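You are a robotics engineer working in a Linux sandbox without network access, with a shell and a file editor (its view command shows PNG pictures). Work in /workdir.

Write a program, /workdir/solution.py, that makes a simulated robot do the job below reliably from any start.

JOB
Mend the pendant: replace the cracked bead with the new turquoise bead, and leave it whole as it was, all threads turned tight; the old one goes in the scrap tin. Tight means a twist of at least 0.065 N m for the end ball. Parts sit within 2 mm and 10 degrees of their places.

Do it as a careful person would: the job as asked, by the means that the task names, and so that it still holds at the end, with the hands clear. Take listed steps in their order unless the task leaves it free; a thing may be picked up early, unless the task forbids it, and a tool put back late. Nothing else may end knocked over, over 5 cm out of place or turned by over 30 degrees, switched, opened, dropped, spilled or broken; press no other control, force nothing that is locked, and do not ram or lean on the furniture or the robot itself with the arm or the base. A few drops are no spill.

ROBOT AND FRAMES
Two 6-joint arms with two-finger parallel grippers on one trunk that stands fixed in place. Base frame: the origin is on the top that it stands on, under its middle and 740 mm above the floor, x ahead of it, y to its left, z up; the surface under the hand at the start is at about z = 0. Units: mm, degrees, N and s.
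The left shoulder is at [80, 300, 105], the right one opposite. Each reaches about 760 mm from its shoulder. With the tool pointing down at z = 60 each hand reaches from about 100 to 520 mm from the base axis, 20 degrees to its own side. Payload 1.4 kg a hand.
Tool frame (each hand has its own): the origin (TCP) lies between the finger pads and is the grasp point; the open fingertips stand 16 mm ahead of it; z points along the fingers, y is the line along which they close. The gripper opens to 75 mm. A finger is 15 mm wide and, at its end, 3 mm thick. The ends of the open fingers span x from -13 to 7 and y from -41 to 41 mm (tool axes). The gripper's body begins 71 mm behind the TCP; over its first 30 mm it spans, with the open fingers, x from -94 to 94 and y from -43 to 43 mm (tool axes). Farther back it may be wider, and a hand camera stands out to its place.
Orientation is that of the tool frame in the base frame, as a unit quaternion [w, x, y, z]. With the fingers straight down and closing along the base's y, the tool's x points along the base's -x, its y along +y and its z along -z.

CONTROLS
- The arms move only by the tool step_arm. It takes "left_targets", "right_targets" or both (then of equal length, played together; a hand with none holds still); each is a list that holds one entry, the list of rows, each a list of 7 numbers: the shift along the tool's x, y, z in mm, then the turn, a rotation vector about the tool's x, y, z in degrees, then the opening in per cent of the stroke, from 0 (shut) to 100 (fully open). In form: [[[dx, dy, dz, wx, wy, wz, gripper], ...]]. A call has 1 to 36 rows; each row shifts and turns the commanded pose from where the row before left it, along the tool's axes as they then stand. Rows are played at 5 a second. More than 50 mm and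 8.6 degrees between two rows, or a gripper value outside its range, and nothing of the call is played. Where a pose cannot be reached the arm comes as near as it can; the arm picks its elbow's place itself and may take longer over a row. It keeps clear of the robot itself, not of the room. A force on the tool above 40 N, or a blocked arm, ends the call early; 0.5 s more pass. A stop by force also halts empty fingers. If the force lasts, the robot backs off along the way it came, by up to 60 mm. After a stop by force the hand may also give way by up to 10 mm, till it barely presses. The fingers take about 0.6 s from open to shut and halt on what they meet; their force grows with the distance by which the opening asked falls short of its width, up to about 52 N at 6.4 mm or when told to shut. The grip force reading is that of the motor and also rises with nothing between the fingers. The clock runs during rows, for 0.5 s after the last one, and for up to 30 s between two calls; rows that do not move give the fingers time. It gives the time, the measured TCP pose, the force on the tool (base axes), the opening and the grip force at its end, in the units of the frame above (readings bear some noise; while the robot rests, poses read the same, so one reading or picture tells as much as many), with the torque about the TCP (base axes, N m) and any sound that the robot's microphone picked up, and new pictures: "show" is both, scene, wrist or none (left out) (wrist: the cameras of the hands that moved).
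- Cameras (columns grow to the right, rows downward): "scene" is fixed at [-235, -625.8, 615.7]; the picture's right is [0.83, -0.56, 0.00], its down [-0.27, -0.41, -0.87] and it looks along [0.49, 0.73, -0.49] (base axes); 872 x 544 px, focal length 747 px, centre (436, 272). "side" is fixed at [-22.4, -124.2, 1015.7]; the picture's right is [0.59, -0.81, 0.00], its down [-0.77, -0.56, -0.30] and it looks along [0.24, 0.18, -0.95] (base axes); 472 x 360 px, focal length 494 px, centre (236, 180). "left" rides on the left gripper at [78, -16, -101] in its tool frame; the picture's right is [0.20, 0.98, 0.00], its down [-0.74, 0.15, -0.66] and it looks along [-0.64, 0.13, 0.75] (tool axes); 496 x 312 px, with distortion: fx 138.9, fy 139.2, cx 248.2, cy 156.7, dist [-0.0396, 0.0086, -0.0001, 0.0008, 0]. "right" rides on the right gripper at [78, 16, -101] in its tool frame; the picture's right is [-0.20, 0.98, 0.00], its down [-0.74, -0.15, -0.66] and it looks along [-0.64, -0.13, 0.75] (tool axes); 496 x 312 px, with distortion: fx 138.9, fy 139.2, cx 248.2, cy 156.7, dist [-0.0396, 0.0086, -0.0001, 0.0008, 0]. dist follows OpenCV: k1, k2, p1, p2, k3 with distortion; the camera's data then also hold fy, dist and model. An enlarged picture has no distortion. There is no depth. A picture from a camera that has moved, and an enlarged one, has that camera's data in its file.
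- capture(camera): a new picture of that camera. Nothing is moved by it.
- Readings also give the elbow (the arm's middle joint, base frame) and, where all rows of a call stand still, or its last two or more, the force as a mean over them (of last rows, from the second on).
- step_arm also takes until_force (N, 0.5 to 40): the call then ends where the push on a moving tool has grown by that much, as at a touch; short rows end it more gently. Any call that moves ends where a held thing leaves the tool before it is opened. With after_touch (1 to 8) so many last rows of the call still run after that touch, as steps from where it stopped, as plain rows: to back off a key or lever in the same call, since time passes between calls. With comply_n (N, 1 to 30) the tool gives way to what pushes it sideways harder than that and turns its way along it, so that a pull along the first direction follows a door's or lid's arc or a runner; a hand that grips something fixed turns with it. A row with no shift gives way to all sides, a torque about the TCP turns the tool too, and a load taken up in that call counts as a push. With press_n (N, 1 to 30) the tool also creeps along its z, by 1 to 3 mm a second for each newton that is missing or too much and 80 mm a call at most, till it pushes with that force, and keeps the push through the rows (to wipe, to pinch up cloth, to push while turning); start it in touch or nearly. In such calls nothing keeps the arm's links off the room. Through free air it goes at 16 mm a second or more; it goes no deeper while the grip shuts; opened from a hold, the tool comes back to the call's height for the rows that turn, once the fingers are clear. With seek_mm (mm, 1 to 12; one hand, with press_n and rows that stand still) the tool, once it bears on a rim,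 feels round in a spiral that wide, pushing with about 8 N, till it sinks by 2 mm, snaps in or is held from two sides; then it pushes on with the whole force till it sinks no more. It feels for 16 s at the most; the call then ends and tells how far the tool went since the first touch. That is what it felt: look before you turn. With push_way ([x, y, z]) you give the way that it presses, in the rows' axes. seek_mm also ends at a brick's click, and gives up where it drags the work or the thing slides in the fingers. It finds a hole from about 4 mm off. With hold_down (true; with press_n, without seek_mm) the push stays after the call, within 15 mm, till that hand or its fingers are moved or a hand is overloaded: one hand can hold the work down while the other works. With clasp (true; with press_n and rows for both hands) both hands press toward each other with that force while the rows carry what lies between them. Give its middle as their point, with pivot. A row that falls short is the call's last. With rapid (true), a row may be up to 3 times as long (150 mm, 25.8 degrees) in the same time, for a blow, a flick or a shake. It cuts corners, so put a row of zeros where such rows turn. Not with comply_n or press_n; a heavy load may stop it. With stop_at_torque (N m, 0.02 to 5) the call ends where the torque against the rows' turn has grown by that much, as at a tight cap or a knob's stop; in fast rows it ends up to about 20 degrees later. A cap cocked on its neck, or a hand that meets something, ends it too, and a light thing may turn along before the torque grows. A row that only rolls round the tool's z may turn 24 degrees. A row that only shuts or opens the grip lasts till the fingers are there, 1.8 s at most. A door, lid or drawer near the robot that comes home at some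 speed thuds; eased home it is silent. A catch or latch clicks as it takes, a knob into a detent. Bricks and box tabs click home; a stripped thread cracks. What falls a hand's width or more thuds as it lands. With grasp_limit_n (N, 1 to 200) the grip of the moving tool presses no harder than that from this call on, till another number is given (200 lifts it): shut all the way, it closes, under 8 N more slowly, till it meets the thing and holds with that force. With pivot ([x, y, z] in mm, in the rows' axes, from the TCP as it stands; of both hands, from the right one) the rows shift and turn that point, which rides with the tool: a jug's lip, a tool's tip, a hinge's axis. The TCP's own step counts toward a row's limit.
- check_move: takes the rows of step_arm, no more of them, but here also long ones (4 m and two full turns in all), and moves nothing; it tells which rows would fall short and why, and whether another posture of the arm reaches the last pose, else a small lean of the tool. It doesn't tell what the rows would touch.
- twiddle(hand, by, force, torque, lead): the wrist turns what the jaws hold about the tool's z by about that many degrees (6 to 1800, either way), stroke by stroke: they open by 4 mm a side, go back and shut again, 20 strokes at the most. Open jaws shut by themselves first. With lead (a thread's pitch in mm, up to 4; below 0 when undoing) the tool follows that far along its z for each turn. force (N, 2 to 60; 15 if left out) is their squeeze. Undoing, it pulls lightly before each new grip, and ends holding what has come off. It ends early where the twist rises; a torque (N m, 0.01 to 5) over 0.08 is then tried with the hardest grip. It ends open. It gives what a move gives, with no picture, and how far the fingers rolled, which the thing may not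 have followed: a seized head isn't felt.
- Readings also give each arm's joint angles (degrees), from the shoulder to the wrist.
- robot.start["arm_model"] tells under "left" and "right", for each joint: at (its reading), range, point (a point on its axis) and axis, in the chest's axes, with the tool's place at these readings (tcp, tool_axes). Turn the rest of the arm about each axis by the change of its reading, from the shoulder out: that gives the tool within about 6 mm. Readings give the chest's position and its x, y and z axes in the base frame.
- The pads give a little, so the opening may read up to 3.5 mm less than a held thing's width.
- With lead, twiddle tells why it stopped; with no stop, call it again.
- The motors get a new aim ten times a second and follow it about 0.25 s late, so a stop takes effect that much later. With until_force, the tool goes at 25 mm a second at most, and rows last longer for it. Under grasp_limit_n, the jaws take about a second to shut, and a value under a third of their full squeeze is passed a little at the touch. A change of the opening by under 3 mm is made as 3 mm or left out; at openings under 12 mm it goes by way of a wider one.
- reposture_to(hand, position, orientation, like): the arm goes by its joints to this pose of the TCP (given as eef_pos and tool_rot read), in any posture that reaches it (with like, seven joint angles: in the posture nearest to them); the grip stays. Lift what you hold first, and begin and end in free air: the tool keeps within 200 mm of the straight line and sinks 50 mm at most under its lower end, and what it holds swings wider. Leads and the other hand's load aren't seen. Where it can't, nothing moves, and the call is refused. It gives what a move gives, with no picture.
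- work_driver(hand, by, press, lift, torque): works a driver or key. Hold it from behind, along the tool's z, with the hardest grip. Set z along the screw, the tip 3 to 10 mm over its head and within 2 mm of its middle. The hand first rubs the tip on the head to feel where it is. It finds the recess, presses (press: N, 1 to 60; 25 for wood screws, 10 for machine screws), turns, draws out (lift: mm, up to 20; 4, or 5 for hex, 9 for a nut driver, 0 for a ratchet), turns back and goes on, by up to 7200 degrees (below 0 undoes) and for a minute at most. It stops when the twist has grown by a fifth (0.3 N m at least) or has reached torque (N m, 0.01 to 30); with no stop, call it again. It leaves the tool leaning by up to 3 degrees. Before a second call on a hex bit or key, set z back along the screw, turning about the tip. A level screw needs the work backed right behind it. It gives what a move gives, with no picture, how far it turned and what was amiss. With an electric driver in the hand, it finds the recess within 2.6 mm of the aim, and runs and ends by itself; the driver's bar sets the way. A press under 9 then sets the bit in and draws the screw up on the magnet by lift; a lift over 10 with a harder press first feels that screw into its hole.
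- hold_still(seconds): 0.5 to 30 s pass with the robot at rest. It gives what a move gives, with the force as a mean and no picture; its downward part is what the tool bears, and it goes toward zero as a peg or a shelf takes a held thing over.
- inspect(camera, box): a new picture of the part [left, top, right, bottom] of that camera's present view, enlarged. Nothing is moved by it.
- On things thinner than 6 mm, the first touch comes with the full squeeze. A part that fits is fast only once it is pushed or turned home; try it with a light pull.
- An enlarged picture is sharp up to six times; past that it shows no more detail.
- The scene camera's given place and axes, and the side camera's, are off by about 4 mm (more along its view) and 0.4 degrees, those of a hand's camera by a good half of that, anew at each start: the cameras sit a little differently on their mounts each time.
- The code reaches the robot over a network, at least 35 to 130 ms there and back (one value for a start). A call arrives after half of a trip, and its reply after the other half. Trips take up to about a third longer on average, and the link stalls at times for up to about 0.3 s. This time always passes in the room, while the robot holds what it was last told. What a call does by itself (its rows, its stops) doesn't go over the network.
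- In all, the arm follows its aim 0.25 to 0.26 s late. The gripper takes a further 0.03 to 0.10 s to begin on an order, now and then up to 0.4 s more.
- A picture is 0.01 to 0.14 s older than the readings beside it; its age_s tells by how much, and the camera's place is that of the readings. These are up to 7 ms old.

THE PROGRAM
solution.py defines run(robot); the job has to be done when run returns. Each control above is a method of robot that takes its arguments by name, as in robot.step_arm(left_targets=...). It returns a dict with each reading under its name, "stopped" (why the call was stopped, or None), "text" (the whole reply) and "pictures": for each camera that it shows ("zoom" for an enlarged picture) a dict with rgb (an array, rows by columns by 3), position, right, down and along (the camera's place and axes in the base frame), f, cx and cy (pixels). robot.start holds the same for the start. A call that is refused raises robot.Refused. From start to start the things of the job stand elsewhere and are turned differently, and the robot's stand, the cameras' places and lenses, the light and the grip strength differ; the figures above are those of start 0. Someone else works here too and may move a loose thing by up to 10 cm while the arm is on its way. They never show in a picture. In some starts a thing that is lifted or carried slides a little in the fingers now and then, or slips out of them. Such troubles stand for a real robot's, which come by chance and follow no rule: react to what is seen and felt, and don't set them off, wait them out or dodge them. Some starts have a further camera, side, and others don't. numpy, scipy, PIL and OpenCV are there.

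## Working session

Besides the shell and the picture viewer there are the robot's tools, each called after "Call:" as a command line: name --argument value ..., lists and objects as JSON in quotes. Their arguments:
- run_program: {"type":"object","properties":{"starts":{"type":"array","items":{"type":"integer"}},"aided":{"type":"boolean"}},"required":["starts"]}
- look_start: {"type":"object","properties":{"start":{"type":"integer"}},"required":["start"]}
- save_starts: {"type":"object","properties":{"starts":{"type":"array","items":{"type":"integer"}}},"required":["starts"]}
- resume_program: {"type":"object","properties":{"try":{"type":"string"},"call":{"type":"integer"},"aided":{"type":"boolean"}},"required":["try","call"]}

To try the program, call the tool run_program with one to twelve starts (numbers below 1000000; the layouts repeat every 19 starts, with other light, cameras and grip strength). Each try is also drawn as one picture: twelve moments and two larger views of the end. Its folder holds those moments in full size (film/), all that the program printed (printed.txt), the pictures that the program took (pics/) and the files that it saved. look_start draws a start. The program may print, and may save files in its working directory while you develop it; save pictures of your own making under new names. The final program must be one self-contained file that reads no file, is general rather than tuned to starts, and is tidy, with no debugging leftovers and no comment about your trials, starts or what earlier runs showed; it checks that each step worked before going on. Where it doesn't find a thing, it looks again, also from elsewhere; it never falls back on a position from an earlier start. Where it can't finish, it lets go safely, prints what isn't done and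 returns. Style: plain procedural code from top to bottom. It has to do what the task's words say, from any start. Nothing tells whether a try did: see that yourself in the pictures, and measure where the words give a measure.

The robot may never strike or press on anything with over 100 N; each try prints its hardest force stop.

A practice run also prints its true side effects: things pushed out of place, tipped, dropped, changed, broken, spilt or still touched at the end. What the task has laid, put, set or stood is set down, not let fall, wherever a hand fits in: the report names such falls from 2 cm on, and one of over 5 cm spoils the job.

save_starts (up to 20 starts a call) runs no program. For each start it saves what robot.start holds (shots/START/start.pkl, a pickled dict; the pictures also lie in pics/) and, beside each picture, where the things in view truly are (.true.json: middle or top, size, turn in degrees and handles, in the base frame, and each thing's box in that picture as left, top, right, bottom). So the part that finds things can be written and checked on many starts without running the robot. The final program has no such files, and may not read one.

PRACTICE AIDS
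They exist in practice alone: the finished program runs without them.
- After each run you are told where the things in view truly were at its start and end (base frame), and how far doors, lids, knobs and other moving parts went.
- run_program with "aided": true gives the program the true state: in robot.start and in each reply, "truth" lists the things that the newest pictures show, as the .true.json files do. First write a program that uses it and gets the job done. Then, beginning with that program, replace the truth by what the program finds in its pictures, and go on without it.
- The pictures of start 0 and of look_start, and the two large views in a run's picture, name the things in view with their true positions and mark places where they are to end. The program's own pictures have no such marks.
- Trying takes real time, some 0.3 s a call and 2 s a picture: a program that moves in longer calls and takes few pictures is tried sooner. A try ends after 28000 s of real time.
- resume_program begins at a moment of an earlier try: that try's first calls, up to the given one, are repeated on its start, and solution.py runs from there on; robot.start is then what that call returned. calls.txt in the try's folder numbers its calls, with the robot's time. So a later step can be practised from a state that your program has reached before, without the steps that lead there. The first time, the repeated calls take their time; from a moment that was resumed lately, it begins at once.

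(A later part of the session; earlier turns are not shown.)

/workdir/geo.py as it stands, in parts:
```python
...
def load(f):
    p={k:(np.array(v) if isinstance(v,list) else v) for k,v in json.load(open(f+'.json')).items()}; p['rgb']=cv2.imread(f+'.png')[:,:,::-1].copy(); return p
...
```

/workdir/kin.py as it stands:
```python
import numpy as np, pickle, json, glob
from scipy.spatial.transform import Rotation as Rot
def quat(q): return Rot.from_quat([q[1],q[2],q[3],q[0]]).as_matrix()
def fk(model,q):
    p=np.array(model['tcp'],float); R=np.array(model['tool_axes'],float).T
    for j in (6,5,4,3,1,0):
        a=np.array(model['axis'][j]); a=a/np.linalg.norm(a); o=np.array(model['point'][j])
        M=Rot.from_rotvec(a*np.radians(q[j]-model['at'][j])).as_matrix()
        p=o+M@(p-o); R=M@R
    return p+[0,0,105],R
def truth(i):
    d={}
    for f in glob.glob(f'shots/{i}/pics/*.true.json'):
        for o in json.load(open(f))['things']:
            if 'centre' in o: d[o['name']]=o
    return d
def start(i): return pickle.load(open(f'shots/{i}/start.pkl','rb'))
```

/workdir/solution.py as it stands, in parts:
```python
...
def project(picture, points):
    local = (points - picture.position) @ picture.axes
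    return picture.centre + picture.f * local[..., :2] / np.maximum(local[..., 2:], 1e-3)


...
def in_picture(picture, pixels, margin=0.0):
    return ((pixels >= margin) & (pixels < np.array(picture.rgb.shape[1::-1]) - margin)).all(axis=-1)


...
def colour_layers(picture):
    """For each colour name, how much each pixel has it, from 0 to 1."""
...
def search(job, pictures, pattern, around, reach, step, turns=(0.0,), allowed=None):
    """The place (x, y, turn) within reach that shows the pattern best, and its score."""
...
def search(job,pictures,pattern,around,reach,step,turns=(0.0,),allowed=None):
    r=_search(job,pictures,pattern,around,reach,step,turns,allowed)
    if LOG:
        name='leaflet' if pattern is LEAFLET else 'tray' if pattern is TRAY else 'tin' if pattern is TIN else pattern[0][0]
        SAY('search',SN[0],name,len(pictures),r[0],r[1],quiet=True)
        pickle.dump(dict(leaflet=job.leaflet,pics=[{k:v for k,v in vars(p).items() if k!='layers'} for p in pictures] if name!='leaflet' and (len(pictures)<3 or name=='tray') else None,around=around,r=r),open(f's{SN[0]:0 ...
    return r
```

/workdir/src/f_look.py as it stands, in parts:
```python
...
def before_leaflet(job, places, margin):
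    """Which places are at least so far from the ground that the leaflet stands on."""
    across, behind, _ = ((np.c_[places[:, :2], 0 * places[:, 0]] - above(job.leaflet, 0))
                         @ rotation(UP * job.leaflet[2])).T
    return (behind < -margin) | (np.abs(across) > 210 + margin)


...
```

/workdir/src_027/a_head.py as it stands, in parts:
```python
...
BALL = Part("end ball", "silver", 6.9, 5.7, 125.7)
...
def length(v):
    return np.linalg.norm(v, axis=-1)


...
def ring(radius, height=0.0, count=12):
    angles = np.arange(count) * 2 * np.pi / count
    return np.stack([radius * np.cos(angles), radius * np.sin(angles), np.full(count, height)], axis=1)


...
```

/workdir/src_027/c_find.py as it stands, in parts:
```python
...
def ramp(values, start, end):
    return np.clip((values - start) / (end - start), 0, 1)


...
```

Call:
run_program --starts '[11,12,13,14,15,16,17,18]' --aided true

```text
start 11: the program ran to its end; ended at 1057 s after 783 calls; force stops 0; side effects: none; picture: runs/029_start11/film.png
truly, at the start (base frame, mm): pendant clamp middle [214.0, 25.0, 63.0], turned -109.0 degrees; onyx bead middle [214.0, 25.0, 66.0], turned -109.0 degrees; spacer bead middle [214.0, 25.0, 79.0], turned -109.0 degrees; turquoise bead middle [245.0, 187.0, 16.0], turned -65.0 degrees; amber bead middle [214.0, 25.0, 112.0], turned -109.0 degrees; end ball middle [214.0, 25.0, 126.0], turned -109.0 degrees; cracked bead middle [214.0, 25.0, 94.0], turned -109.0 degrees; scrap tin top [307.0, -135.0, 4.0], turned -76.0 degrees; bead tray middle [275.0, 200.0, 7.0], turned -109.0 degrees; scrap tin middle [307.0, -135.0, 9.0], turned -76.0 degrees; leaflet middle [524.0, -67.0, 133.0], turned -81.0 degrees
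truly, at the end (base frame, mm): pendant clamp middle [214.0, 26.0, 63.0], turned -110.0 degrees; onyx bead middle [214.0, 26.0, 65.0], turned -110.0 degrees; spacer bead middle [214.0, 26.0, 79.0], turned -111.0 degrees; turquoise bead middle [214.0, 26.0, 94.0], turned -112.0 degrees; amber bead middle [214.0, 26.0, 112.0], turned -132.0 degrees; end ball middle [214.0, 26.0, 126.0], turned -103.0 degrees; cracked bead middle [309.0, -133.0, 14.0], turned 5.0 degrees; scrap tin top [307.0, -135.0, 4.0], turned -76.0 degrees; scrap tin middle [307.0, -135.0, 9.0], turned -76.0 degrees; bead tray middle [275.0, 200.0, 7.0], turned -109.0 degrees; leaflet middle [524.0, -67.0, 133.0], turned -81.0 degrees
Setback: the end ball isn't where it was
583.2 27.4 [299.47  56.48  28.08] end b(361, 124, 6)y-154t0
part end ball [363.08 -53.73   0.  ] 0.55 None
part end ball [ 307.96 -151.98    0.  ] 0.51 [ 302.56 -138.69   10.89]
part end ball [371.33 -66.85   0.  ] 0.49 None
part end ball [ 302.33 -149.73    0.  ] 0.57 [ 308.69 -176.65  -21.93]
part end ball [185.71  17.52   0.  ] 0.56 None
part end ball [355.96 120.27   0.  ] 0.5 [357.88 118.8  -21.51]
pin end ball [0, 0, 0] [ 0.27 -1.02  2.23]
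The pendant is mended.

start 12: the program ran to its end; ended at 968 s after 732 calls; force stops 0; side effects: none; picture: runs/029_start12/film.png
truly, at the start (base frame, mm): pendant clamp middle [260.0, 36.0, 63.0], turned -97.0 degrees; onyx bead middle [260.0, 36.0, 66.0], turned -97.0 degrees; spacer bead middle [260.0, 36.0, 79.0], turned -97.0 degrees; turquoise bead middle [238.0, 196.0, 16.0], turned 6.0 degrees; amber bead middle [260.0, 36.0, 112.0], turned -97.0 degrees; end ball middle [260.0, 36.0, 126.0], turned -97.0 degrees; cracked bead middle [260.0, 36.0, 94.0], turned -97.0 degrees; scrap tin top [268.0, -123.0, 4.0], turned -102.0 degrees; bead tray middle [232.0, 195.0, 7.0], turned -102.0 degrees; scrap tin middle [268.0, -123.0, 9.0], turned -102.0 degrees; leaflet middle [502.0, 30.0, 133.0], turned -74.0 degrees
truly, at the end (base frame, mm): pendant clamp middle [260.0, 36.0, 63.0], turned -98.0 degrees; onyx bead middle [260.0, 36.0, 65.0], turned -98.0 degrees; spacer bead middle [260.0, 36.0, 79.0], turned -99.0 degrees; turquoise bead middle [260.0, 36.0, 94.0], turned -43.0 degrees; amber bead middle [260.0, 36.0, 112.0], turned -112.0 degrees; end ball middle [260.0, 36.0, 126.0], turned -139.0 degrees; cracked bead middle [264.0, -124.0, 14.0], turned 176.0 degrees; scrap tin top [268.0, -123.0, 4.0], turned -102.0 degrees; scrap tin middle [268.0, -123.0, 9.0], turned -102.0 degrees; bead tray middle [232.0, 195.0, 7.0], turned -102.0 degrees; leaflet middle [502.0, 30.0, 133.0], turned -74.0 degrees
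hold cracked bead None [ 0.74 -0.01 12.01] was [ 0.6  -0.05  9.67] size 12.01 y 12.1 20.9
pin end ball [0, 0, 0] [ 0.64 -0.83  3.23]
The pendant is mended.

start 13: the program ran to its end; ended at 996 s after 772 calls; force stops 0; side effects: none; picture: runs/029_start13/film.png
truly, at the start (base frame, mm): pendant clamp middle [146.0, 58.0, 63.0], turned -69.0 degrees; onyx bead middle [146.0, 58.0, 66.0], turned -69.0 degrees; spacer bead middle [146.0, 58.0, 79.0], turned -69.0 degrees; turquoise bead middle [276.0, 240.0, 16.0], turned 34.0 degrees; amber bead middle [146.0, 58.0, 112.0], turned -69.0 degrees; end ball middle [146.0, 58.0, 126.0], turned -69.0 degrees; cracked bead middle [146.0, 58.0, 94.0], turned -69.0 degrees; scrap tin top [285.0, -42.0, 4.0], turned -87.0 degrees; bead tray middle [252.0, 261.0, 7.0], turned -102.0 degrees; leaflet middle [465.0, 126.0, 133.0], turned -93.0 degrees; scrap tin middle [285.0, -42.0, 9.0], turned -87.0 degrees
truly, at the end (base frame, mm): pendant clamp middle [146.0, 58.0, 63.0], turned -70.0 degrees; onyx bead middle [146.0, 58.0, 65.0], turned -70.0 degrees; spacer bead middle [146.0, 58.0, 79.0], turned -71.0 degrees; turquoise bead middle [146.0, 58.0, 94.0], turned -26.0 degrees; amber bead middle [146.0, 58.0, 112.0], turned -76.0 degrees; end ball middle [146.0, 58.0, 126.0], turned -118.0 degrees; cracked bead middle [282.0, -35.0, 14.0], turned -54.0 degrees; scrap tin top [285.0, -42.0, 4.0], turned -87.0 degrees; scrap tin middle [285.0, -42.0, 9.0], turned -87.0 degrees; bead tray middle [252.0, 261.0, 7.0], turned -102.0 degrees; leaflet middle [465.0, 126.0, 133.0], turned -93.0 degrees
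pin end ball [0, 0, 0] [-0.02 -0.49  2.23]
The pendant is mended.

start 14: the program ran to its end; ended at 981 s after 755 calls; force stops 0; side effects: none; picture: runs/029_start14/film.png
truly, at the start (base frame, mm): pendant clamp middle [119.0, 118.0, 63.0], turned -71.0 degrees; onyx bead middle [119.0, 118.0, 66.0], turned -71.0 degrees; spacer bead middle [119.0, 118.0, 79.0], turned -71.0 degrees; turquoise bead middle [229.0, 318.0, 16.0], turned -109.0 degrees; amber bead middle [119.0, 118.0, 112.0], turned -71.0 degrees; end ball middle [119.0, 118.0, 126.0], turned -71.0 degrees; cracked bead middle [119.0, 118.0, 94.0], turned -71.0 degrees; scrap tin top [300.0, -5.0, 4.0], turned -58.0 degrees; bead tray middle [270.0, 296.0, 7.0], turned -96.0 degrees; leaflet middle [486.0, 2.0, 133.0], turned -92.0 degrees; scrap tin middle [300.0, -5.0, 9.0], turned -58.0 degrees
truly, at the end (base frame, mm): pendant clamp middle [119.0, 118.0, 63.0], turned -71.0 degrees; onyx bead middle [119.0, 118.0, 65.0], turned -71.0 degrees; spacer bead middle [119.0, 118.0, 79.0], turned -72.0 degrees; turquoise bead middle [119.0, 118.0, 94.0], turned 179.0 degrees; amber bead middle [119.0, 118.0, 112.0], turned -74.0 degrees; end ball middle [119.0, 118.0, 126.0], turned -112.0 degrees; cracked bead middle [298.0, -2.0, 14.0], turned -51.0 degrees; scrap tin top [300.0, -5.0, 4.0], turned -58.0 degrees; scrap tin middle [300.0, -5.0, 9.0], turned -58.0 degrees; bead tray middle [270.0, 296.0, 7.0], turned -96.0 degrees; leaflet middle [486.0, 2.0, 133.0], turned -92.0 degrees
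pin end ball [0, 0, 0] [ 0.55 -0.3   3.28]
The pendant is mended.

start 15: the program ran to its end; ended at 967 s after 735 calls; force stops 0; side effects: none; picture: runs/029_start15/film.png
truly, at the start (base frame, mm): pendant clamp middle [131.0, 69.0, 63.0], turned -64.0 degrees; onyx bead middle [131.0, 69.0, 66.0], turned -64.0 degrees; turquoise bead middle [238.0, 322.0, 16.0], turned -5.0 degrees; amber bead middle [131.0, 69.0, 112.0], turned -64.0 degrees; end ball middle [131.0, 69.0, 126.0], turned -64.0 degrees; cracked bead middle [131.0, 69.0, 94.0], turned -64.0 degrees; scrap tin top [264.0, -9.0, 4.0], turned -73.0 degrees; bead tray middle [239.0, 277.0, 7.0], turned -104.0 degrees; leaflet middle [480.0, 51.0, 133.0], turned -85.0 degrees; scrap tin middle [264.0, -9.0, 9.0], turned -73.0 degrees
truly, at the end (base frame, mm): pendant clamp middle [131.0, 69.0, 63.0], turned -64.0 degrees; onyx bead middle [131.0, 69.0, 65.0], turned -65.0 degrees; spacer bead middle [131.0, 69.0, 79.0], turned -66.0 degrees; turquoise bead middle [131.0, 69.0, 94.0], turned 14.0 degrees; amber bead middle [131.0, 69.0, 112.0], turned -114.0 degrees; end ball middle [131.0, 69.0, 126.0], turned -78.0 degrees; cracked bead middle [264.0, -3.0, 14.0], turned -46.0 degrees; scrap tin top [264.0, -9.0, 4.0], turned -73.0 degrees; scrap tin middle [264.0, -9.0, 9.0], turned -73.0 degrees; bead tray middle [239.0, 277.0, 7.0], turned -104.0 degrees; leaflet middle [480.0, 51.0, 133.0], turned -85.0 degrees
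pin end ball [0, 0, 0] [-0.31 -0.99  3.12]
The pendant is mended.

start 16: the program ran to its end; ended at 1005 s after 777 calls; force stops 0; side effects: none; picture: runs/029_start16/film.png
truly, at the start (base frame, mm): pendant clamp middle [219.0, 51.0, 63.0], turned -94.0 degrees; onyx bead middle [219.0, 51.0, 66.0], turned -94.0 degrees; spacer bead middle [219.0, 51.0, 79.0], turned -94.0 degrees; turquoise bead middle [288.0, 163.0, 16.0], turned -134.0 degrees; amber bead middle [219.0, 51.0, 112.0], turned -94.0 degrees; end ball middle [219.0, 51.0, 126.0], turned -94.0 degrees; cracked bead middle [219.0, 51.0, 94.0], turned -94.0 degrees; scrap tin top [267.0, -67.0, 4.0], turned -86.0 degrees; bead tray middle [276.0, 198.0, 7.0], turned -96.0 degrees; scrap tin middle [267.0, -67.0, 9.0], turned -86.0 degrees; leaflet middle [503.0, 6.0, 133.0], turned -103.0 degrees
truly, at the end (base frame, mm): pendant clamp middle [218.0, 51.0, 63.0], turned -94.0 degrees; onyx bead middle [218.0, 52.0, 65.0], turned -95.0 degrees; spacer bead middle [218.0, 52.0, 79.0], turned -96.0 degrees; turquoise bead middle [218.0, 52.0, 94.0], turned 175.0 degrees; amber bead middle [218.0, 52.0, 112.0], turned -120.0 degrees; end ball middle [218.0, 51.0, 126.0], turned -140.0 degrees; cracked bead middle [268.0, -62.0, 14.0], turned -96.0 degrees; scrap tin top [267.0, -68.0, 4.0], turned -86.0 degrees; scrap tin middle [267.0, -68.0, 9.0], turned -86.0 degrees; bead tray middle [276.0, 198.0, 7.0], turned -96.0 degrees; leaflet middle [503.0, 6.0, 133.0], turned -103.0 degrees
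pin end ball [0, 0, 0] [ 0.25 -0.35  3.38]
The pendant is mended.

start 17: the program ran to its end; ended at 1003 s after 748 calls; force stops 0; side effects: none; picture: runs/029_start17/film.png
truly, at the start (base frame, mm): pendant clamp middle [131.0, 76.0, 63.0], turned -83.0 degrees; onyx bead middle [131.0, 76.0, 66.0], turned -83.0 degrees; spacer bead middle [131.0, 76.0, 79.0], turned -83.0 degrees; turquoise bead middle [238.0, 279.0, 16.0], turned -142.0 degrees; amber bead middle [131.0, 76.0, 112.0], turned -83.0 degrees; end ball middle [131.0, 76.0, 126.0], turned -83.0 degrees; cracked bead middle [131.0, 76.0, 94.0], turned -83.0 degrees; scrap tin top [276.0, -17.0, 4.0], turned 72.0 degrees; bead tray middle [269.0, 250.0, 7.0], turned -89.0 degrees; leaflet middle [505.0, -12.0, 133.0], turned -106.0 degrees; scrap tin middle [276.0, -17.0, 9.0], turned 72.0 degrees
truly, at the end (base frame, mm): pendant clamp middle [131.0, 76.0, 63.0], turned -83.0 degrees; onyx bead middle [131.0, 76.0, 65.0], turned -84.0 degrees; spacer bead middle [131.0, 76.0, 79.0], turned -85.0 degrees; turquoise bead middle [131.0, 76.0, 94.0], turned 137.0 degrees; amber bead middle [131.0, 76.0, 112.0], turned -84.0 degrees; end ball middle [131.0, 76.0, 126.0], turned 140.0 degrees; cracked bead middle [277.0, -12.0, 14.0], turned -64.0 degrees; scrap tin top [276.0, -17.0, 4.0], turned 72.0 degrees; scrap tin middle [276.0, -17.0, 9.0], turned 72.0 degrees; bead tray middle [269.0, 250.0, 7.0], turned -89.0 degrees; leaflet middle [505.0, -12.0, 133.0], turned -106.0 degrees
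settled 3 [ 0.21 -0.53  2.78] vain [-0.05 -2.09  0.21]
pin end ball [0, 0, 0] [ 1.07 -0.54  3.18]
The pendant is mended.

start 18: the program ran to its end; ended at 1117 s after 798 calls; force stops 0; side effects: none; picture: runs/029_start18/film.png
truly, at the start (base frame, mm): pendant clamp middle [212.0, 41.0, 63.0], turned -62.0 degrees; onyx bead middle [212.0, 41.0, 66.0], turned -62.0 degrees; spacer bead middle [212.0, 41.0, 79.0], turned -62.0 degrees; turquoise bead middle [242.0, 146.0, 16.0], turned 72.0 degrees; amber bead middle [212.0, 41.0, 112.0], turned -62.0 degrees; end ball middle [212.0, 41.0, 126.0], turned -62.0 degrees; cracked bead middle [212.0, 41.0, 94.0], turned -62.0 degrees; scrap tin top [257.0, -119.0, 4.0], turned -114.0 degrees; bead tray middle [270.0, 190.0, 7.0], turned -90.0 degrees; leaflet middle [485.0, 76.0, 133.0], turned -101.0 degrees; scrap tin middle [257.0, -119.0, 9.0], turned -114.0 degrees; plate tray middle [305.0, 195.0, -303.0], turned -90.0 degrees
truly, at the end (base frame, mm): pendant clamp middle [211.0, 40.0, 63.0], turned -64.0 degrees; onyx bead middle [211.0, 40.0, 65.0], turned -65.0 degrees; spacer bead middle [211.0, 40.0, 79.0], turned -65.0 degrees; turquoise bead middle [211.0, 40.0, 94.0], turned 110.0 degrees; amber bead middle [211.0, 40.0, 112.0], turned -61.0 degrees; end ball middle [211.0, 40.0, 126.0], turned -100.0 degrees; cracked bead middle [256.0, -117.0, 14.0], turned -8.0 degrees; scrap tin middle [256.0, -119.0, 9.0], turned -114.0 degrees; bead tray middle [270.0, 190.0, 7.0], turned -90.0 degrees; leaflet middle [485.0, 76.0, 133.0], turned -101.0 degrees
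pin amber bead [0, 0, 0] [-0.91 -0.96  0.08]
pin end ball [0, 0, 0] [-0.05 -1.6   2.96]
The pendant is mended.
```

```bash
cd /workdir && for s in 11 15 17 12 18; do echo == $s; grep -h "## tight\|## screw\|## off" runs/029_start$s/moves.txt | tail -5 | python -c "
import sys,re
for l in sys.stdin: print(re.sub(r'0\.(\d\d?)\s*',lambda m:str(int(m.group(1).ljust(2,'0')))+' ',re.sub(r' +',' ',l.strip()))[3:260])"; done; ls runs/029_start11 | grep -v "^fit\|pkl" ; cat runs/029_start11/result* 2>/dev/null | head -30
```

```text
== 11
screw [-2 0. 6 -1 2 2 4 3 2 0. 1 -1 -2 0. 2 4 4 1 7 1 2 0. 5 3 3 2 0. 1 5 1 ] penda(214, 26, 63)y-109t0 end b(214, 26, 127)y62t0
screw [ 1 4 1 3 -2 3 1 0. 3 4 0. -1 4 3 2 3 0. 0. 4 -4 4 1 6 3 2 1 0. 3 2 0. ] penda(214, 26, 63)y-109t0 end b(214, 26, 126)y-139t0
screw [ 3 1 3 3 -1 6 -2 0. 3 4 1 1 4 1 3 2 2 4 0. 2 3 1 0. 1 0. 4 4 1 4 2 ] penda(214, 26, 63)y-109t0 end b(214, 26, 126)y37t0
tight 24 [4 6 6 5 6 4 8 11 16 13 ] 32.4 penda(214, 26, 63)y-110t0 end b(214, 26, 126)y-93t0
tight 6 [ 7 -5 10 14 10 18 ] 34.2 penda(214, 26, 63)y-110t0 end b(214, 26, 126)y-103t0
== 15
screw [ 0. 2 5 1 3 3 6 4 0. 4 0. 5 4 6 3 -1 -3 3 0. 1 5 1 4 5 2 2 3 -4 2 1 ] penda(131, 69, 63)y-64t0 end b(131, 69, 127)y57t0
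screw [ 6 3 5 1 1 3 4 1 2 2 0. -1 -1 4 3 1 5 3 1 6 6 2 2 7 -1 2 2 -1 4 4 ] penda(131, 69, 63)y-64t0 end b(131, 69, 126)y-150t0
screw [ 2 0. 1 -1 -2 -3 -1 3 4 2 0. 1 0. 1 -2 2 4 -1 4 2 0. 4 2 -2 0. 2 -3 1 2 1 ] penda(131, 69, 63)y-64t0 end b(131, 69, 126)y13t0
tight 11 [4 4 2 2 2 12 8 14 10 17 ] 39.9 penda(131, 69, 63)y-64t0 end b(131, 69, 126)y-61t0
tight 6 [2 4 15 10 12 14 ] 31.5 penda(131, 69, 63)y-64t0 end b(131, 69, 126)y-78t0
== 17
screw [ 1 4 2 3 3 3 1 2 0. 0. 3 2 4 0. 1 -2 1 5 1 2 3 3 6 2 2 0. 2 5 0. 1 ] penda(131, 76, 63)y-83t0 end b(131, 76, 127)y-60t0
screw [ 3 -2 3 2 0. 0. -1 5 4 1 2 3 0. -1 4 4 5 7 1 3 2 0. 2 -2 0. 0. -1 0. 0. 0. ] penda(131, 76, 63)y-83t0 end b(131, 76, 126)y114t0
screw [3 1 3 1 5 3 5 0. 2 4 1 3 1 4 4 1 4 2 4 5 2 2 0. 1 5 0. 3 1 2 6 ] penda(131, 76, 63)y-83t0 end b(131, 76, 126)y-89t0
tight 22 [12 3 11 14 9 7 12 15 12 17 ] 33.6 penda(131, 76, 63)y-83t0 end b(131, 76, 126)y145t0
tight 9 [ 15 13 11 3 -1 3 14 18 14 ] 35.1 penda(131, 76, 63)y-83t0 end b(131, 76, 126)y141t0
== 12
screw [ 3 2 1 0. 2 1 5 3 5 3 -2 -3 3 2 3 0. 3 0. 5 -2 1 5 4 0. 4 1 -1 2 4 2 ] penda(260, 36, 63)y-97t0 end b(260, 36, 127)y24t0
screw [ 1 4 0. 2 4 -1 2 3 0. 5 4 5 3 2 5 -1 -2 2 2 3 1 1 0. -3 2 2 3 3 4 0. ] penda(260, 36, 63)y-97t0 end b(260, 36, 126)y-175t0
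screw [ 0. 1 3 2 1 2 3 2 1 0. 0. -4 -3 2 -2 2 0. 1 2 1 2 2 0. 0. 3 2 5 0. 1 2 ] penda(260, 36, 63)y-97t0 end b(260, 36, 126)y-10t0
tight 17 [5 6 4 4 10 9 9 11 10 21 ] 35.9 penda(260, 36, 63)y-98t0 end b(260, 36, 126)y-123t0
tight 5 [2 8 15 12 14 ] 36.8 penda(260, 36, 63)y-98t0 end b(260, 36, 126)y-138t0
== 18
screw [ 1 3 0. 2 0. 5 4 4 5 3 4 5 0. 0. 2 4 2 4 4 5 9 3 4 5 3 1 5 -1 3 0. ] penda(211, 41, 63)y-62t0 end b(211, 41, 127)y48t0
screw [-1 -2 2 -1 1 3 0. 4 4 1 1 0. -3 5 2 2 2 1 -2 5 4 -1 2 3 1 2 0. 2 3 -1 ] penda(211, 41, 63)y-62t0 end b(211, 41, 126)y-141t0
screw [ 2 2 1 0. 2 3 3 3 7 1 3 4 5 4 2 4 -3 3 0. 5 1 5 4 1 4 4 3 2 3 5 ] penda(211, 41, 63)y-62t0 end b(211, 41, 126)y16t0
tight 19 [11 8 7 7 10 11 11 14 10 19 ] 31.9 penda(211, 40, 63)y-64t0 end b(211, 40, 126)y-97t0
tight 7 [9 6 6 3 8 21 15 ] 32.3 penda(211, 40, 63)y-64t0 end b(211, 40, 126)y-100t0
calls.txt
film
film.png
moves.txt
pics
printed.txt
solution.py
```

```bash
cd /workdir && for s in 11 17 15; do tail -14 runs/029_start$s/calls.txt | cut -c1-110; echo; done; grep -h "## screw\|## tight\|## off" runs/029_start17/moves.txt runs/029_start11/moves.txt runs/029_start12/moves.txt| sed 's/\[.*\]//' | sed 's/.*end b//' | tr '\n' ' '
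```

```text
770 1043.6 s step_arm
771 1045.2 s step_arm
772 1046.3 s step_arm
773 1047.3 s step_arm
774 1048.3 s step_arm
775 1049.2 s step_arm
776 1050.3 s step_arm
777 1051.2 s step_arm
778 1051.3 s capture
779 1052.2 s step_arm
780 1053.3 s step_arm
781 1055.3 s step_arm
782 1056.8 s step_arm
783 1056.8 s inspect

735 990.7 s step_arm
736 991.7 s step_arm
737 992.7 s step_arm
738 993.7 s step_arm
739 994.7 s step_arm
740 995.7 s step_arm
741 996.7 s step_arm
742 997.7 s step_arm
743 997.8 s capture
744 998.6 s step_arm
745 999.8 s step_arm
746 1001.8 s step_arm
747 1003.2 s step_arm
748 1003.3 s inspect

722 953.6 s step_arm
723 955.7 s step_arm
724 956.7 s step_arm
725 957.7 s step_arm
726 958.6 s step_arm
727 959.6 s step_arm
728 960.6 s step_arm
729 961.5 s step_arm
730 961.6 s capture
731 962.4 s step_arm
732 963.5 s step_arm
733 965.5 s step_arm
734 966.9 s step_arm
735 966.9 s inspect

## off 7 (131, 76, 127)y-171t0 (131, 76, 127)y-14t0 (131, 76, 127)y150t0 (131, 76, 127)y-60t0 (131, 76, 126)y114t0 (131, 76, 126)y-89t0 (131, 76, 126)y145t0 (131, 76, 126)y141t0 ## off 7 (214, 26, 127)y-64t0 (214, 26, 127)y88t0 (214, 26, 127)y-99t0 (214, 26, 127)y62t0 (214, 26, 126)y-139t0 (214, 26, 126)y37t0 (214, 26, 126)y-93t0 (214, 26, 126)y-103t0 ## off 7 (260, 36, 127)y-99t0 (260, 36, 127)y52t0 (260, 36, 127)y-136t0 (260, 36, 127)y24t0 (260, 36, 126)y-175t0 (260, 36, 126)y-10t0 (260, 36, 126)y-123t0 (260, 36, 126)y-138t0 
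```

```bash
cd /workdir; grep -n "## search\|## part\|## tray\|Setback" runs/029_start11/moves.txt | cut -c1-140; ls runs/029_start11/*.pkl | tr '\n' ' '; ls runs/029_start11/pics | wc -l; cat mont.py
```

```text
1:## search 0 dark 1 [203.75  30.62   0.  ] 0.65
2:## search 1 leaflet 2 [426.  -84.  280.5] 3.05
4:## search 2 dark 1 [215.25  11.62   0.  ] 0.54
17:## search 3 leaflet 8 [422.25 -87.75 279.  ] 3.07
18:## search 4 tray 8 [267.5 195.   72.5] 0.68
19:## search 5 tin 8 [ 305. -140.    0.] 0.64
20:## search 6 green 8 [241. 184.   0.] 0.86
285:## search 7 tin 1 [ 304.38 -135.62    0.  ] 0.72
290:## search 8 tin 1 [ 301.88 -138.12    0.  ] 0.6
323:## search 9 tray 1 [268.5  200.25  72.5 ] 0.58
324:## tray [268.5  200.25  72.5 ] 0.58
325:## search 10 green 1 [241.88 183.     0.  ] 0.79
326:## part turquoise bead [241.88 183.     0.  ] 0.79 [244.64 182.27   5.49]
506:## search 11 tray 1 [268.33 196.9   71.25] 0.6
507:## tray [268.33 196.9   71.25] 0.6
508:## search 12 silver 1 [363.08 -53.73   0.  ] 0.55
509:## part end ball [363.08 -53.73   0.  ] 0.55 None
510:## search 13 silver 1 [ 307.96 -151.98    0.  ] 0.51
511:## part end ball [ 307.96 -151.98    0.  ] 0.51 [ 302.56 -138.69   10.89]
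512:## search 14 silver 1 [371.33 -66.85   0.  ] 0.49
513:## part end ball [371.33 -66.85   0.  ] 0.49 None
515:## search 15 tray 1 [268.33 199.4   71.25] 0.6
516:## tray [268.33 199.4   71.25] 0.6
517:## search 16 silver 1 [ 302.33 -149.73    0.  ] 0.57
518:## part end ball [ 302.33 -149.73    0.  ] 0.57 [ 308.69 -176.65  -21.93]
519:## search 17 silver 1 [185.71  17.52   0.  ] 0.56
520:## part end ball [185.71  17.52   0.  ] 0.56 None
521:## search 18 silver 1 [355.96 120.27   0.  ] 0.5
522:## part end ball [355.96 120.27   0.  ] 0.5 [357.88 118.8  -21.51]
runs/029_start11/s00_dark.pkl runs/029_start11/s01_leaflet.pkl runs/029_start11/s02_dark.pkl runs/029_start11/s03_leaflet.pkl runs/029_start11/s04_tray.pkl runs/029_start11/s05_tin.pkl runs/029_start11/s06_green.pkl runs/029_start11/s07_tin.pkl runs/029_start11/s08_tin.pkl runs/029_start11/s09_tray.pkl runs/029_start11/s10_green.pkl runs/029_start11/s11_tray.pkl runs/029_start11/s12_silver.pkl runs/029_start11/s13_silver.pkl runs/029_start11/s14_silver.pkl runs/029_start11/s15_tray.pkl runs/029_start11/s16_silver.pkl runs/029_start11/s17_silver.pkl runs/029_start11/s18_silver.pkl 206
import sys,glob,cv2,numpy as np,os
# usage: mont.py rundir cols width pattern-or-numbers...
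d=sys.argv[1]; d=sorted(glob.glob('runs/*'))[-1] if d=='last' else (d if os.path.isdir(d) else sorted(glob.glob(f'runs/{d}*'))[-1])
cols=int(sys.argv[2]); W=int(sys.argv[3]); fs=[]
for a in sys.argv[4:]:
    if '-' in a:
        lo,hi=map(int,a.split('-'))
        for n in range(lo,hi+1): fs+=sorted(glob.glob(f'{d}/pics/{n:03d}_*.png'))
    else: fs+=sorted(glob.glob(f'{d}/pics/{int(a):03d}_*.png'))
H=int(W*312/496); ims=[]
for f in fs:
    im=cv2.imread(f); s=min(W/im.shape[1],H/im.shape[0]); im=cv2.resize(im,None,fx=s,fy=s,interpolation=cv2.INTER_AREA if s<1 else cv2.INTER_CUBIC)
    o=np.zeros((H,W,3),np.uint8); o[:im.shape[0],:im.shape[1]]=im[:H,:W]; cv2.putText(o,os.path.basename(f)[:-4],(4,16),0,.5,(0,255,255),1); ims.append(o)
while len(ims)%cols: ims.append(ims[0]*0)
cv2.imwrite('tmp/a.png',np.vstack([np.hstack(ims[k:k+cols]) for k in range(0,len(ims),cols)]))
```

```bash
cd /workdir && python - <<'E'
import pickle,cv2,numpy as np,glob
from solution import *
ims=[]
for n in ('s12','s18'):
    d=pickle.load(open(f'runs/029_start11/{n}_silver.pkl','rb')); p=SimpleNamespace(**d['pics'][0],layers={})
    im=p.rgb.copy(); u=project(p,np.array([358.,119,6])); cv2.circle(im,tuple(u.astype(int)),14,(255,0,0),1)
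    L=(colour_layers(p)['silver']*255).astype(np.uint8)
    ims.append(np.hstack([im,cv2.cvtColor(L,cv2.COLOR_GRAY2RGB)])); print(p.f,p.position)
fs=sorted(glob.glob('runs/029_start11/fit*.png'))
print(len(fs))
cv2.imwrite('tmp/a.png',cv2.resize(np.vstack(ims),None,fx=1.5,fy=1.5)[:,:,::-1])
E
cat fm.py
```

```text
133.8 [217.18 118.96 272.47]
133.8 [329.94 136.1  277.56]
71
import sys,glob,cv2,numpy as np,os
# usage: fm.py rundir cols crop(0/1) lo-hi ...   montage of fitNNN.png
d=sys.argv[1]; d=sorted(glob.glob('runs/*'))[-1] if d=='last' else sorted(glob.glob(f'runs/{d}*'))[-1]
cols=int(sys.argv[2]); s=float(sys.argv[3]); fs=[]
for a in sys.argv[4:]:
    lo,hi=(map(int,a.split('-')) if '-' in a else (int(a),int(a)))
    fs+=[f for n in range(lo,hi+1) for f in glob.glob(f'{d}/fit{n:03d}.png')]
ims=[cv2.resize(cv2.imread(f),(int(496*s),int(312*s)),interpolation=cv2.INTER_AREA if s<1 else cv2.INTER_CUBIC) for f in fs]
while len(ims)%cols: ims.append(ims[0]*0)
cv2.imwrite('tmp/a.png',np.vstack([np.hstack(ims[k:k+cols]) for k in range(0,len(ims),cols)]))
```

View /workdir/tmp/a.png

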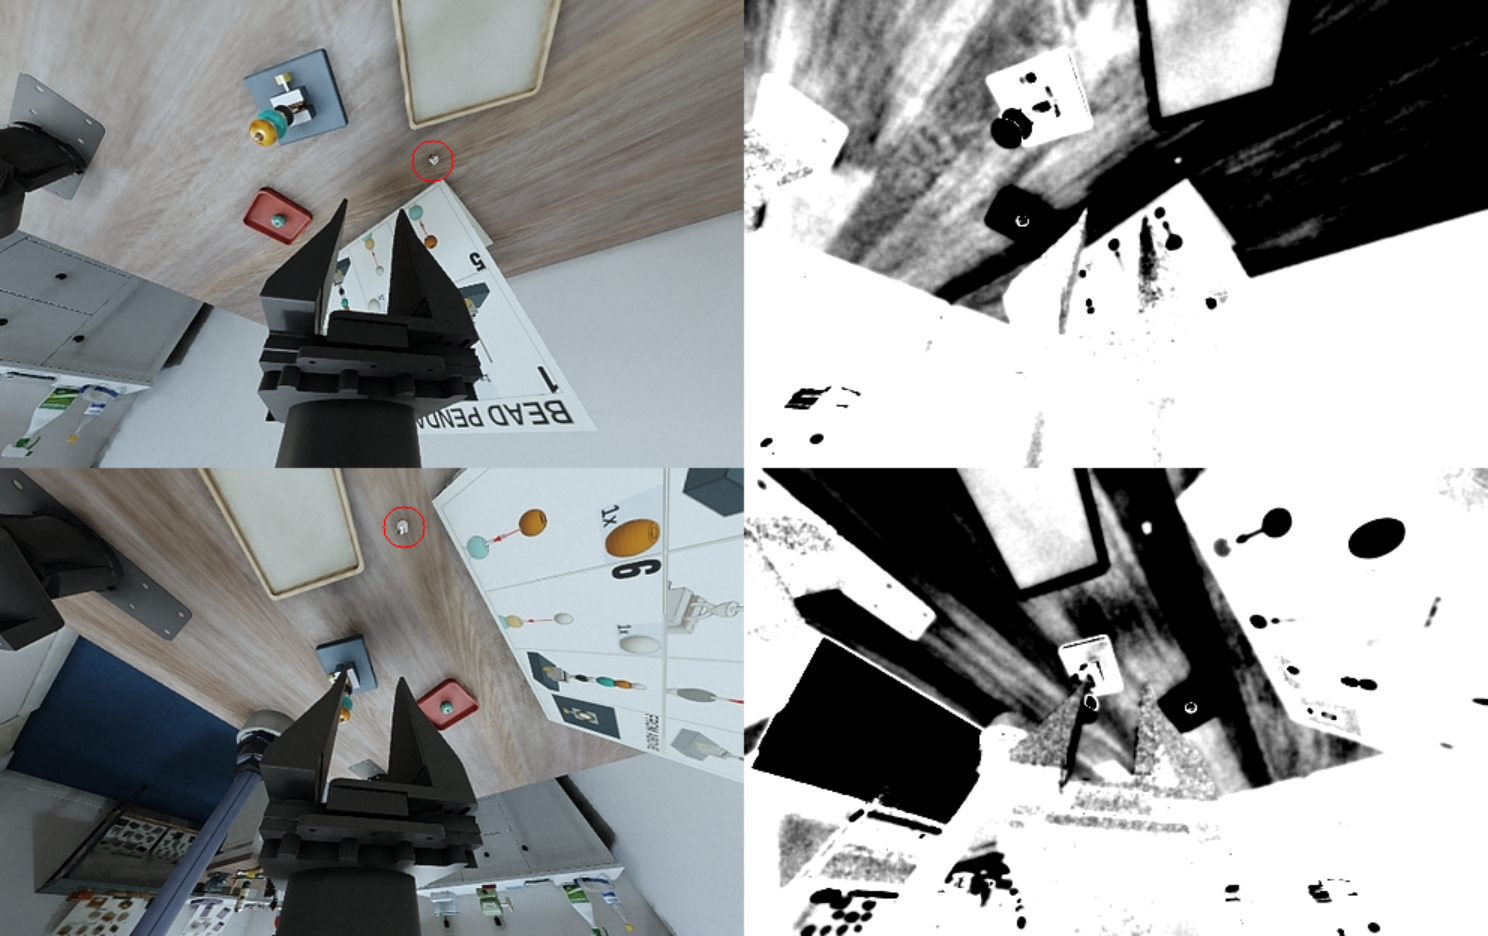

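```bash
cd /workdir && python - <<'E'
from kin import *
print([(i,truth(i)['scrap tin']['size']) for i in range(19)])
E
cat > balltest.py <<'E'
import pickle,cv2,numpy as np,glob,re,sys
import solution as S
from solution import *
def cases():
    out=[]
    for d in sorted(glob.glob('runs/02[4-9]_*')+glob.glob('runs/0[3-9]*')):
        try: t=open(d+'/moves.txt').read()
        except: continue
        takes={n:re.findall(r'## take %s .*?\[(.*?)\]'%n,t) for n in ('end ball','amber bead','turquoise bead')}
        if not takes['end ball'] or "ball isn't where" in open(d+'/printed.txt').read() and '029_start11' not in d: continue
        P={n:[np.array(x.split(),float) for x in v] for n,v in takes.items()}
        ball=P['end ball'][-1]; pend=P['amber bead'][0]; others=[P['amber bead'][-1][:2],pend[:2]]
        for f in sorted(glob.glob(d+'/s*_*.pkl')):
            if '029_start11' in d and 'silver' not in f: continue
            if not re.search('_(tin|green|silver)',f): continue
            k=pickle.load(open(f,'rb'))
            if not k['pics'] or len(k['pics'])!=1: continue
            p=SimpleNamespace(**k['pics'][0],layers={})
            if not hasattr(p,'blocks'): p.blocks=[]
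            u=project(p,ball)
            if not in_picture(p,u,8) or (u[1]>125 and 165<u[0]<330): continue
            if any(np.array_equal(p.rgb,c[1].rgb) for c in out[-1:]): continue
            out.append((f,p,ball,others,k['leaflet']))
    return out
if __name__=='__main__':
    C=cases(); print(len(C)); ims=[]
    for f,p,b,o,l in C:
        u=project(p,b).astype(int); im=cv2.copyMakeBorder(p.rgb,20,20,20,20,cv2.BORDER_CONSTANT)[u[1]:u[1]+40,u[0]:u[0]+40]
        ims.append(cv2.resize(im,(120,120),interpolation=cv2.INTER_CUBIC))
    while len(ims)%10: ims.append(ims[0]*0)
    cv2.imwrite('tmp/a.png',np.vstack([np.hstack(ims[k:k+10]) for k in range(0,len(ims),10)])[:,:,::-1])
E
python balltest.py
```

```text
[(0, [90.0, 90.0, 18.0]), (1, [90.0, 90.0, 18.0]), (2, [90.0, 90.0, 18.0]), (3, [90.0, 90.0, 18.0]), (4, [90.0, 90.0, 18.0]), (5, [90.0, 90.0, 18.0]), (6, [90.0, 90.0, 18.0]), (7, [90.0, 90.0, 18.0]), (8, [90.0, 90.0, 18.0]), (9, [90.0, 90.0, 18.0]), (10, [90.0, 90.0, 18.0]), (11, [90.0, 90.0, 18.0]), (12, [90.0, 90.0, 18.0]), (13, [90.0, 90.0, 18.0]), (14, [90.0, 90.0, 18.0]), (15, [90.0, 90.0, 18.0]), (16, [90.0, 90.0, 18.0]), (17, [90.0, 90.0, 18.0]), (18, [90.0, 90.0, 18.0])]
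26
```

View /workdir/tmp/a.png

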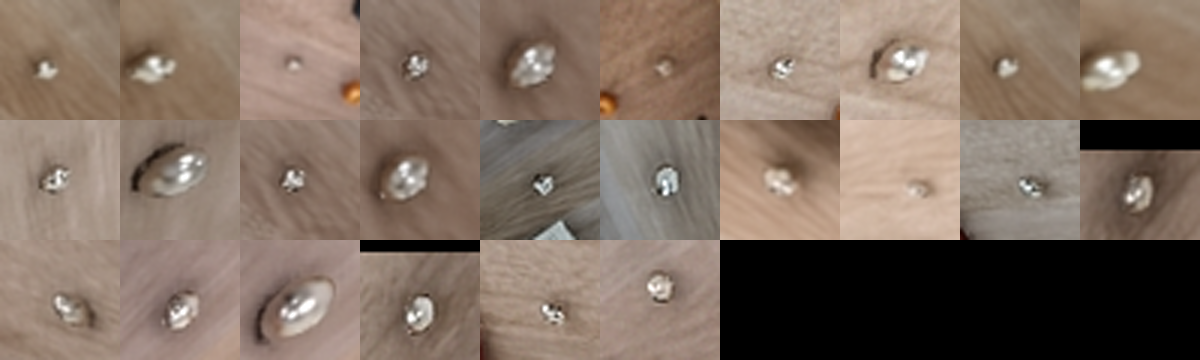

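```bash
cd /workdir && cat > bt2.py <<'E'
from balltest import *
import pickle,os
C=cases()
def glint(p,s1,s2,s3,hi):
    L=np.log(p.rgb.mean(axis=2)+10).astype(np.float32)
    g=lambda x,s:cv2.GaussianBlur(x,(0,0),s)
    d=np.sqrt(g((g(L,s1)-g(L,s2))**2,s3))
    return np.log(d+0.01)/hi+1
def run(layer,pat):
    res=[]
    for f,p,b,o,l in C:
        job=SimpleNamespace(leaflet=l); p.layers={}; colour_layers(p)['glint']=layer(p)
        tried=list(o); sc=[]; rank=9
        def allowed(pl): return before_leaflet(job,pl,4)&(length(pl[:,None,:2]-tried).min(axis=1)>13)&(length(pl[:,:2]-o[1])>45)
        for k in range(5):
            x,s=search(job,[p],pat,b+[40,30,0],160,3,allowed=allowed); sc.append(s); tried.append(x[:2])
            if length(x[:2]-b[:2])<(18 if 1 else 0) and rank==9: rank=k; 
        res.append((rank,sc[rank] if rank<9 else 0,max(s for k,s in enumerate(sc) if k!=rank)))
    r=np.array(res); print(r[:,0].astype(int),'\n',r[:,1].round(2),'\n',r[:,2].round(2))
h=BALL.half+3; R=BALL.radius
pat=[('glint',1.0,np.vstack([ring(s*R,h,8) for s in (0.4,0.8)])),('glint',-1.0,ring(2.4*R,h))]
run(lambda p:glint(p,0.5,2.0,0.8,2.0),pat)
def bright(p):
    L=np.log(p.rgb.mean(axis=2)+10).astype(np.float32); return L
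def lay2(p):
    G=glint(p,0.5,2.0,0.8,2.0); return G+np.clip(cv2.GaussianBlur(bright(p),(0,0),0.8)-cv2.GaussianBlur(bright(p),(0,0),4),-.15,.15)*2
run(lay2,pat)
E
time python bt2.py
```

```text
[9 9 9 9 9 9 1 9 9 9 9 0 4 9 0 0 9 9 9 1 0 0 9 1 9 1] 
 [0.   0.   0.   0.   0.   0.   0.67 0.   0.   0.   0.   0.81 0.79 0.   0.88 0.86 0.   0.   0.   0.68 0.7  0.83 0.   0.73 0.   0.81] 
 [ 8940.57  2644.37   173.63   350.9  19100.23   191.18     0.94   608.72   941.75     0.75  7816.96     0.8    169.86 10669.91     0.7      0.8    709.02 20216.73     0.87     0.69     0.67     0.79
   461.45     0.81  4186.14     0.88]
[9 9 4 2 9 9 2 9 9 2 9 9 3 9 0 0 9 9 1 0 1 1 9 0 9 0] 
 [0.   0.   0.71 0.9  0.   0.   0.71 0.   0.   0.86 0.   0.   0.93 0.   0.99 0.99 0.   0.   0.82 0.83 0.82 0.9  0.   0.86 0.   0.91] 
 [ 1471.84   633.88   433.36   380.65   905.99   539.33    36.46  2790.03  2990.28    85.05 21215.13   126.31   355.43  2161.02     0.74     0.8  26120.44  1132.74     0.82     0.69    17.82    10.88
  1004.77     0.84  1493.81     0.78]
real	0m12.383s
user	0m11.077s
sys	0m1.507s
```

```bash
cd /workdir && python - <<'E'
s=open('bt2.py').read()
s=s[:s.index("run(lambda p:glint")]
s+='''
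g=lambda x,s:cv2.GaussianBlur(x,(0,0),s)
def lay(p,lo,hi,s2=2.0,w=0):
    L=np.log(p.rgb.mean(axis=2)+10).astype(np.float32)
    d=np.sqrt(g((g(L,0.5)-g(L,s2))**2,0.8))+w*np.maximum(g(L,0.8)-g(L,4),0)
    return ramp(d,lo,hi)
if __name__=='__main__':
  for a in [(0.01,0.07),(0.02,0.1),(0.015,0.1,3.0),(0.015,0.12,2.0,0.5)]:
    print(a); run(lambda p:lay(p,*a),pat)
'''
open('bt2.py','w').write(s)
E
python bt2.py
```

```text
(0.01, 0.07)
[0 0 0 0 0 0 1 0 0 0 0 0 0 0 9 0 1 0 0 0 0 0 0 1 1 0] 
 [0.69 0.73 0.79 0.67 0.81 0.6  0.61 0.68 0.67 0.73 0.76 0.79 0.66 0.77 0.   0.69 0.7  0.69 0.67 0.68 0.74 0.8  0.79 0.62 0.61 0.75] 
 [0.6  0.61 0.68 0.68 0.6  0.56 0.62 0.62 0.55 0.66 0.64 0.71 0.63 0.6  0.58 0.59 0.7  0.6  0.67 0.6  0.6  0.57 0.63 0.7  0.63 0.58]
(0.02, 0.1)
[0 0 0 0 0 0 0 0 0 1 0 0 0 0 0 0 0 2 0 0 0 0 0 0 0 0] 
 [0.79 0.81 0.83 0.75 0.8  0.73 0.76 0.72 0.78 0.71 0.83 0.73 0.77 0.81 0.7  0.8  0.75 0.65 0.79 0.77 0.8  0.84 0.75 0.77 0.74 0.83] 
 [0.64 0.65 0.79 0.65 0.62 0.62 0.72 0.7  0.59 0.73 0.7  0.73 0.65 0.66 0.62 0.64 0.71 0.72 0.78 0.66 0.71 0.65 0.68 0.72 0.71 0.67]
(0.015, 0.1, 3.0)
[0 0 0 0 0 0 0 0 0 0 0 0 0 0 0 0 0 0 0 0 0 0 0 1 0 0] 
 [0.7  0.72 0.78 0.7  0.79 0.62 0.67 0.68 0.69 0.71 0.77 0.77 0.68 0.74 0.61 0.74 0.7  0.69 0.68 0.71 0.76 0.8  0.76 0.68 0.66 0.79] 
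 [0.58 0.66 0.71 0.68 0.6  0.58 0.61 0.62 0.56 0.69 0.7  0.74 0.67 0.61 0.6  0.59 0.67 0.56 0.65 0.62 0.65 0.59 0.64 0.7  0.65 0.58]
(0.015, 0.12, 2.0, 0.5)
[0 0 0 0 0 0 0 0 0 0 0 0 0 0 0 0 0 9 0 0 0 0 0 0 0 0] 
 [0.76 0.8  0.73 0.68 0.74 0.67 0.68 0.63 0.77 0.74 0.78 0.74 0.71 0.73 0.66 0.74 0.71 0.   0.71 0.74 0.73 0.79 0.7  0.69 0.72 0.79] 
 [0.56 0.57 0.72 0.57 0.6  0.56 0.6  0.59 0.53 0.58 0.62 0.68 0.62 0.59 0.57 0.6  0.64 0.58 0.65 0.63 0.58 0.58 0.59 0.66 0.65 0.6 ]
```

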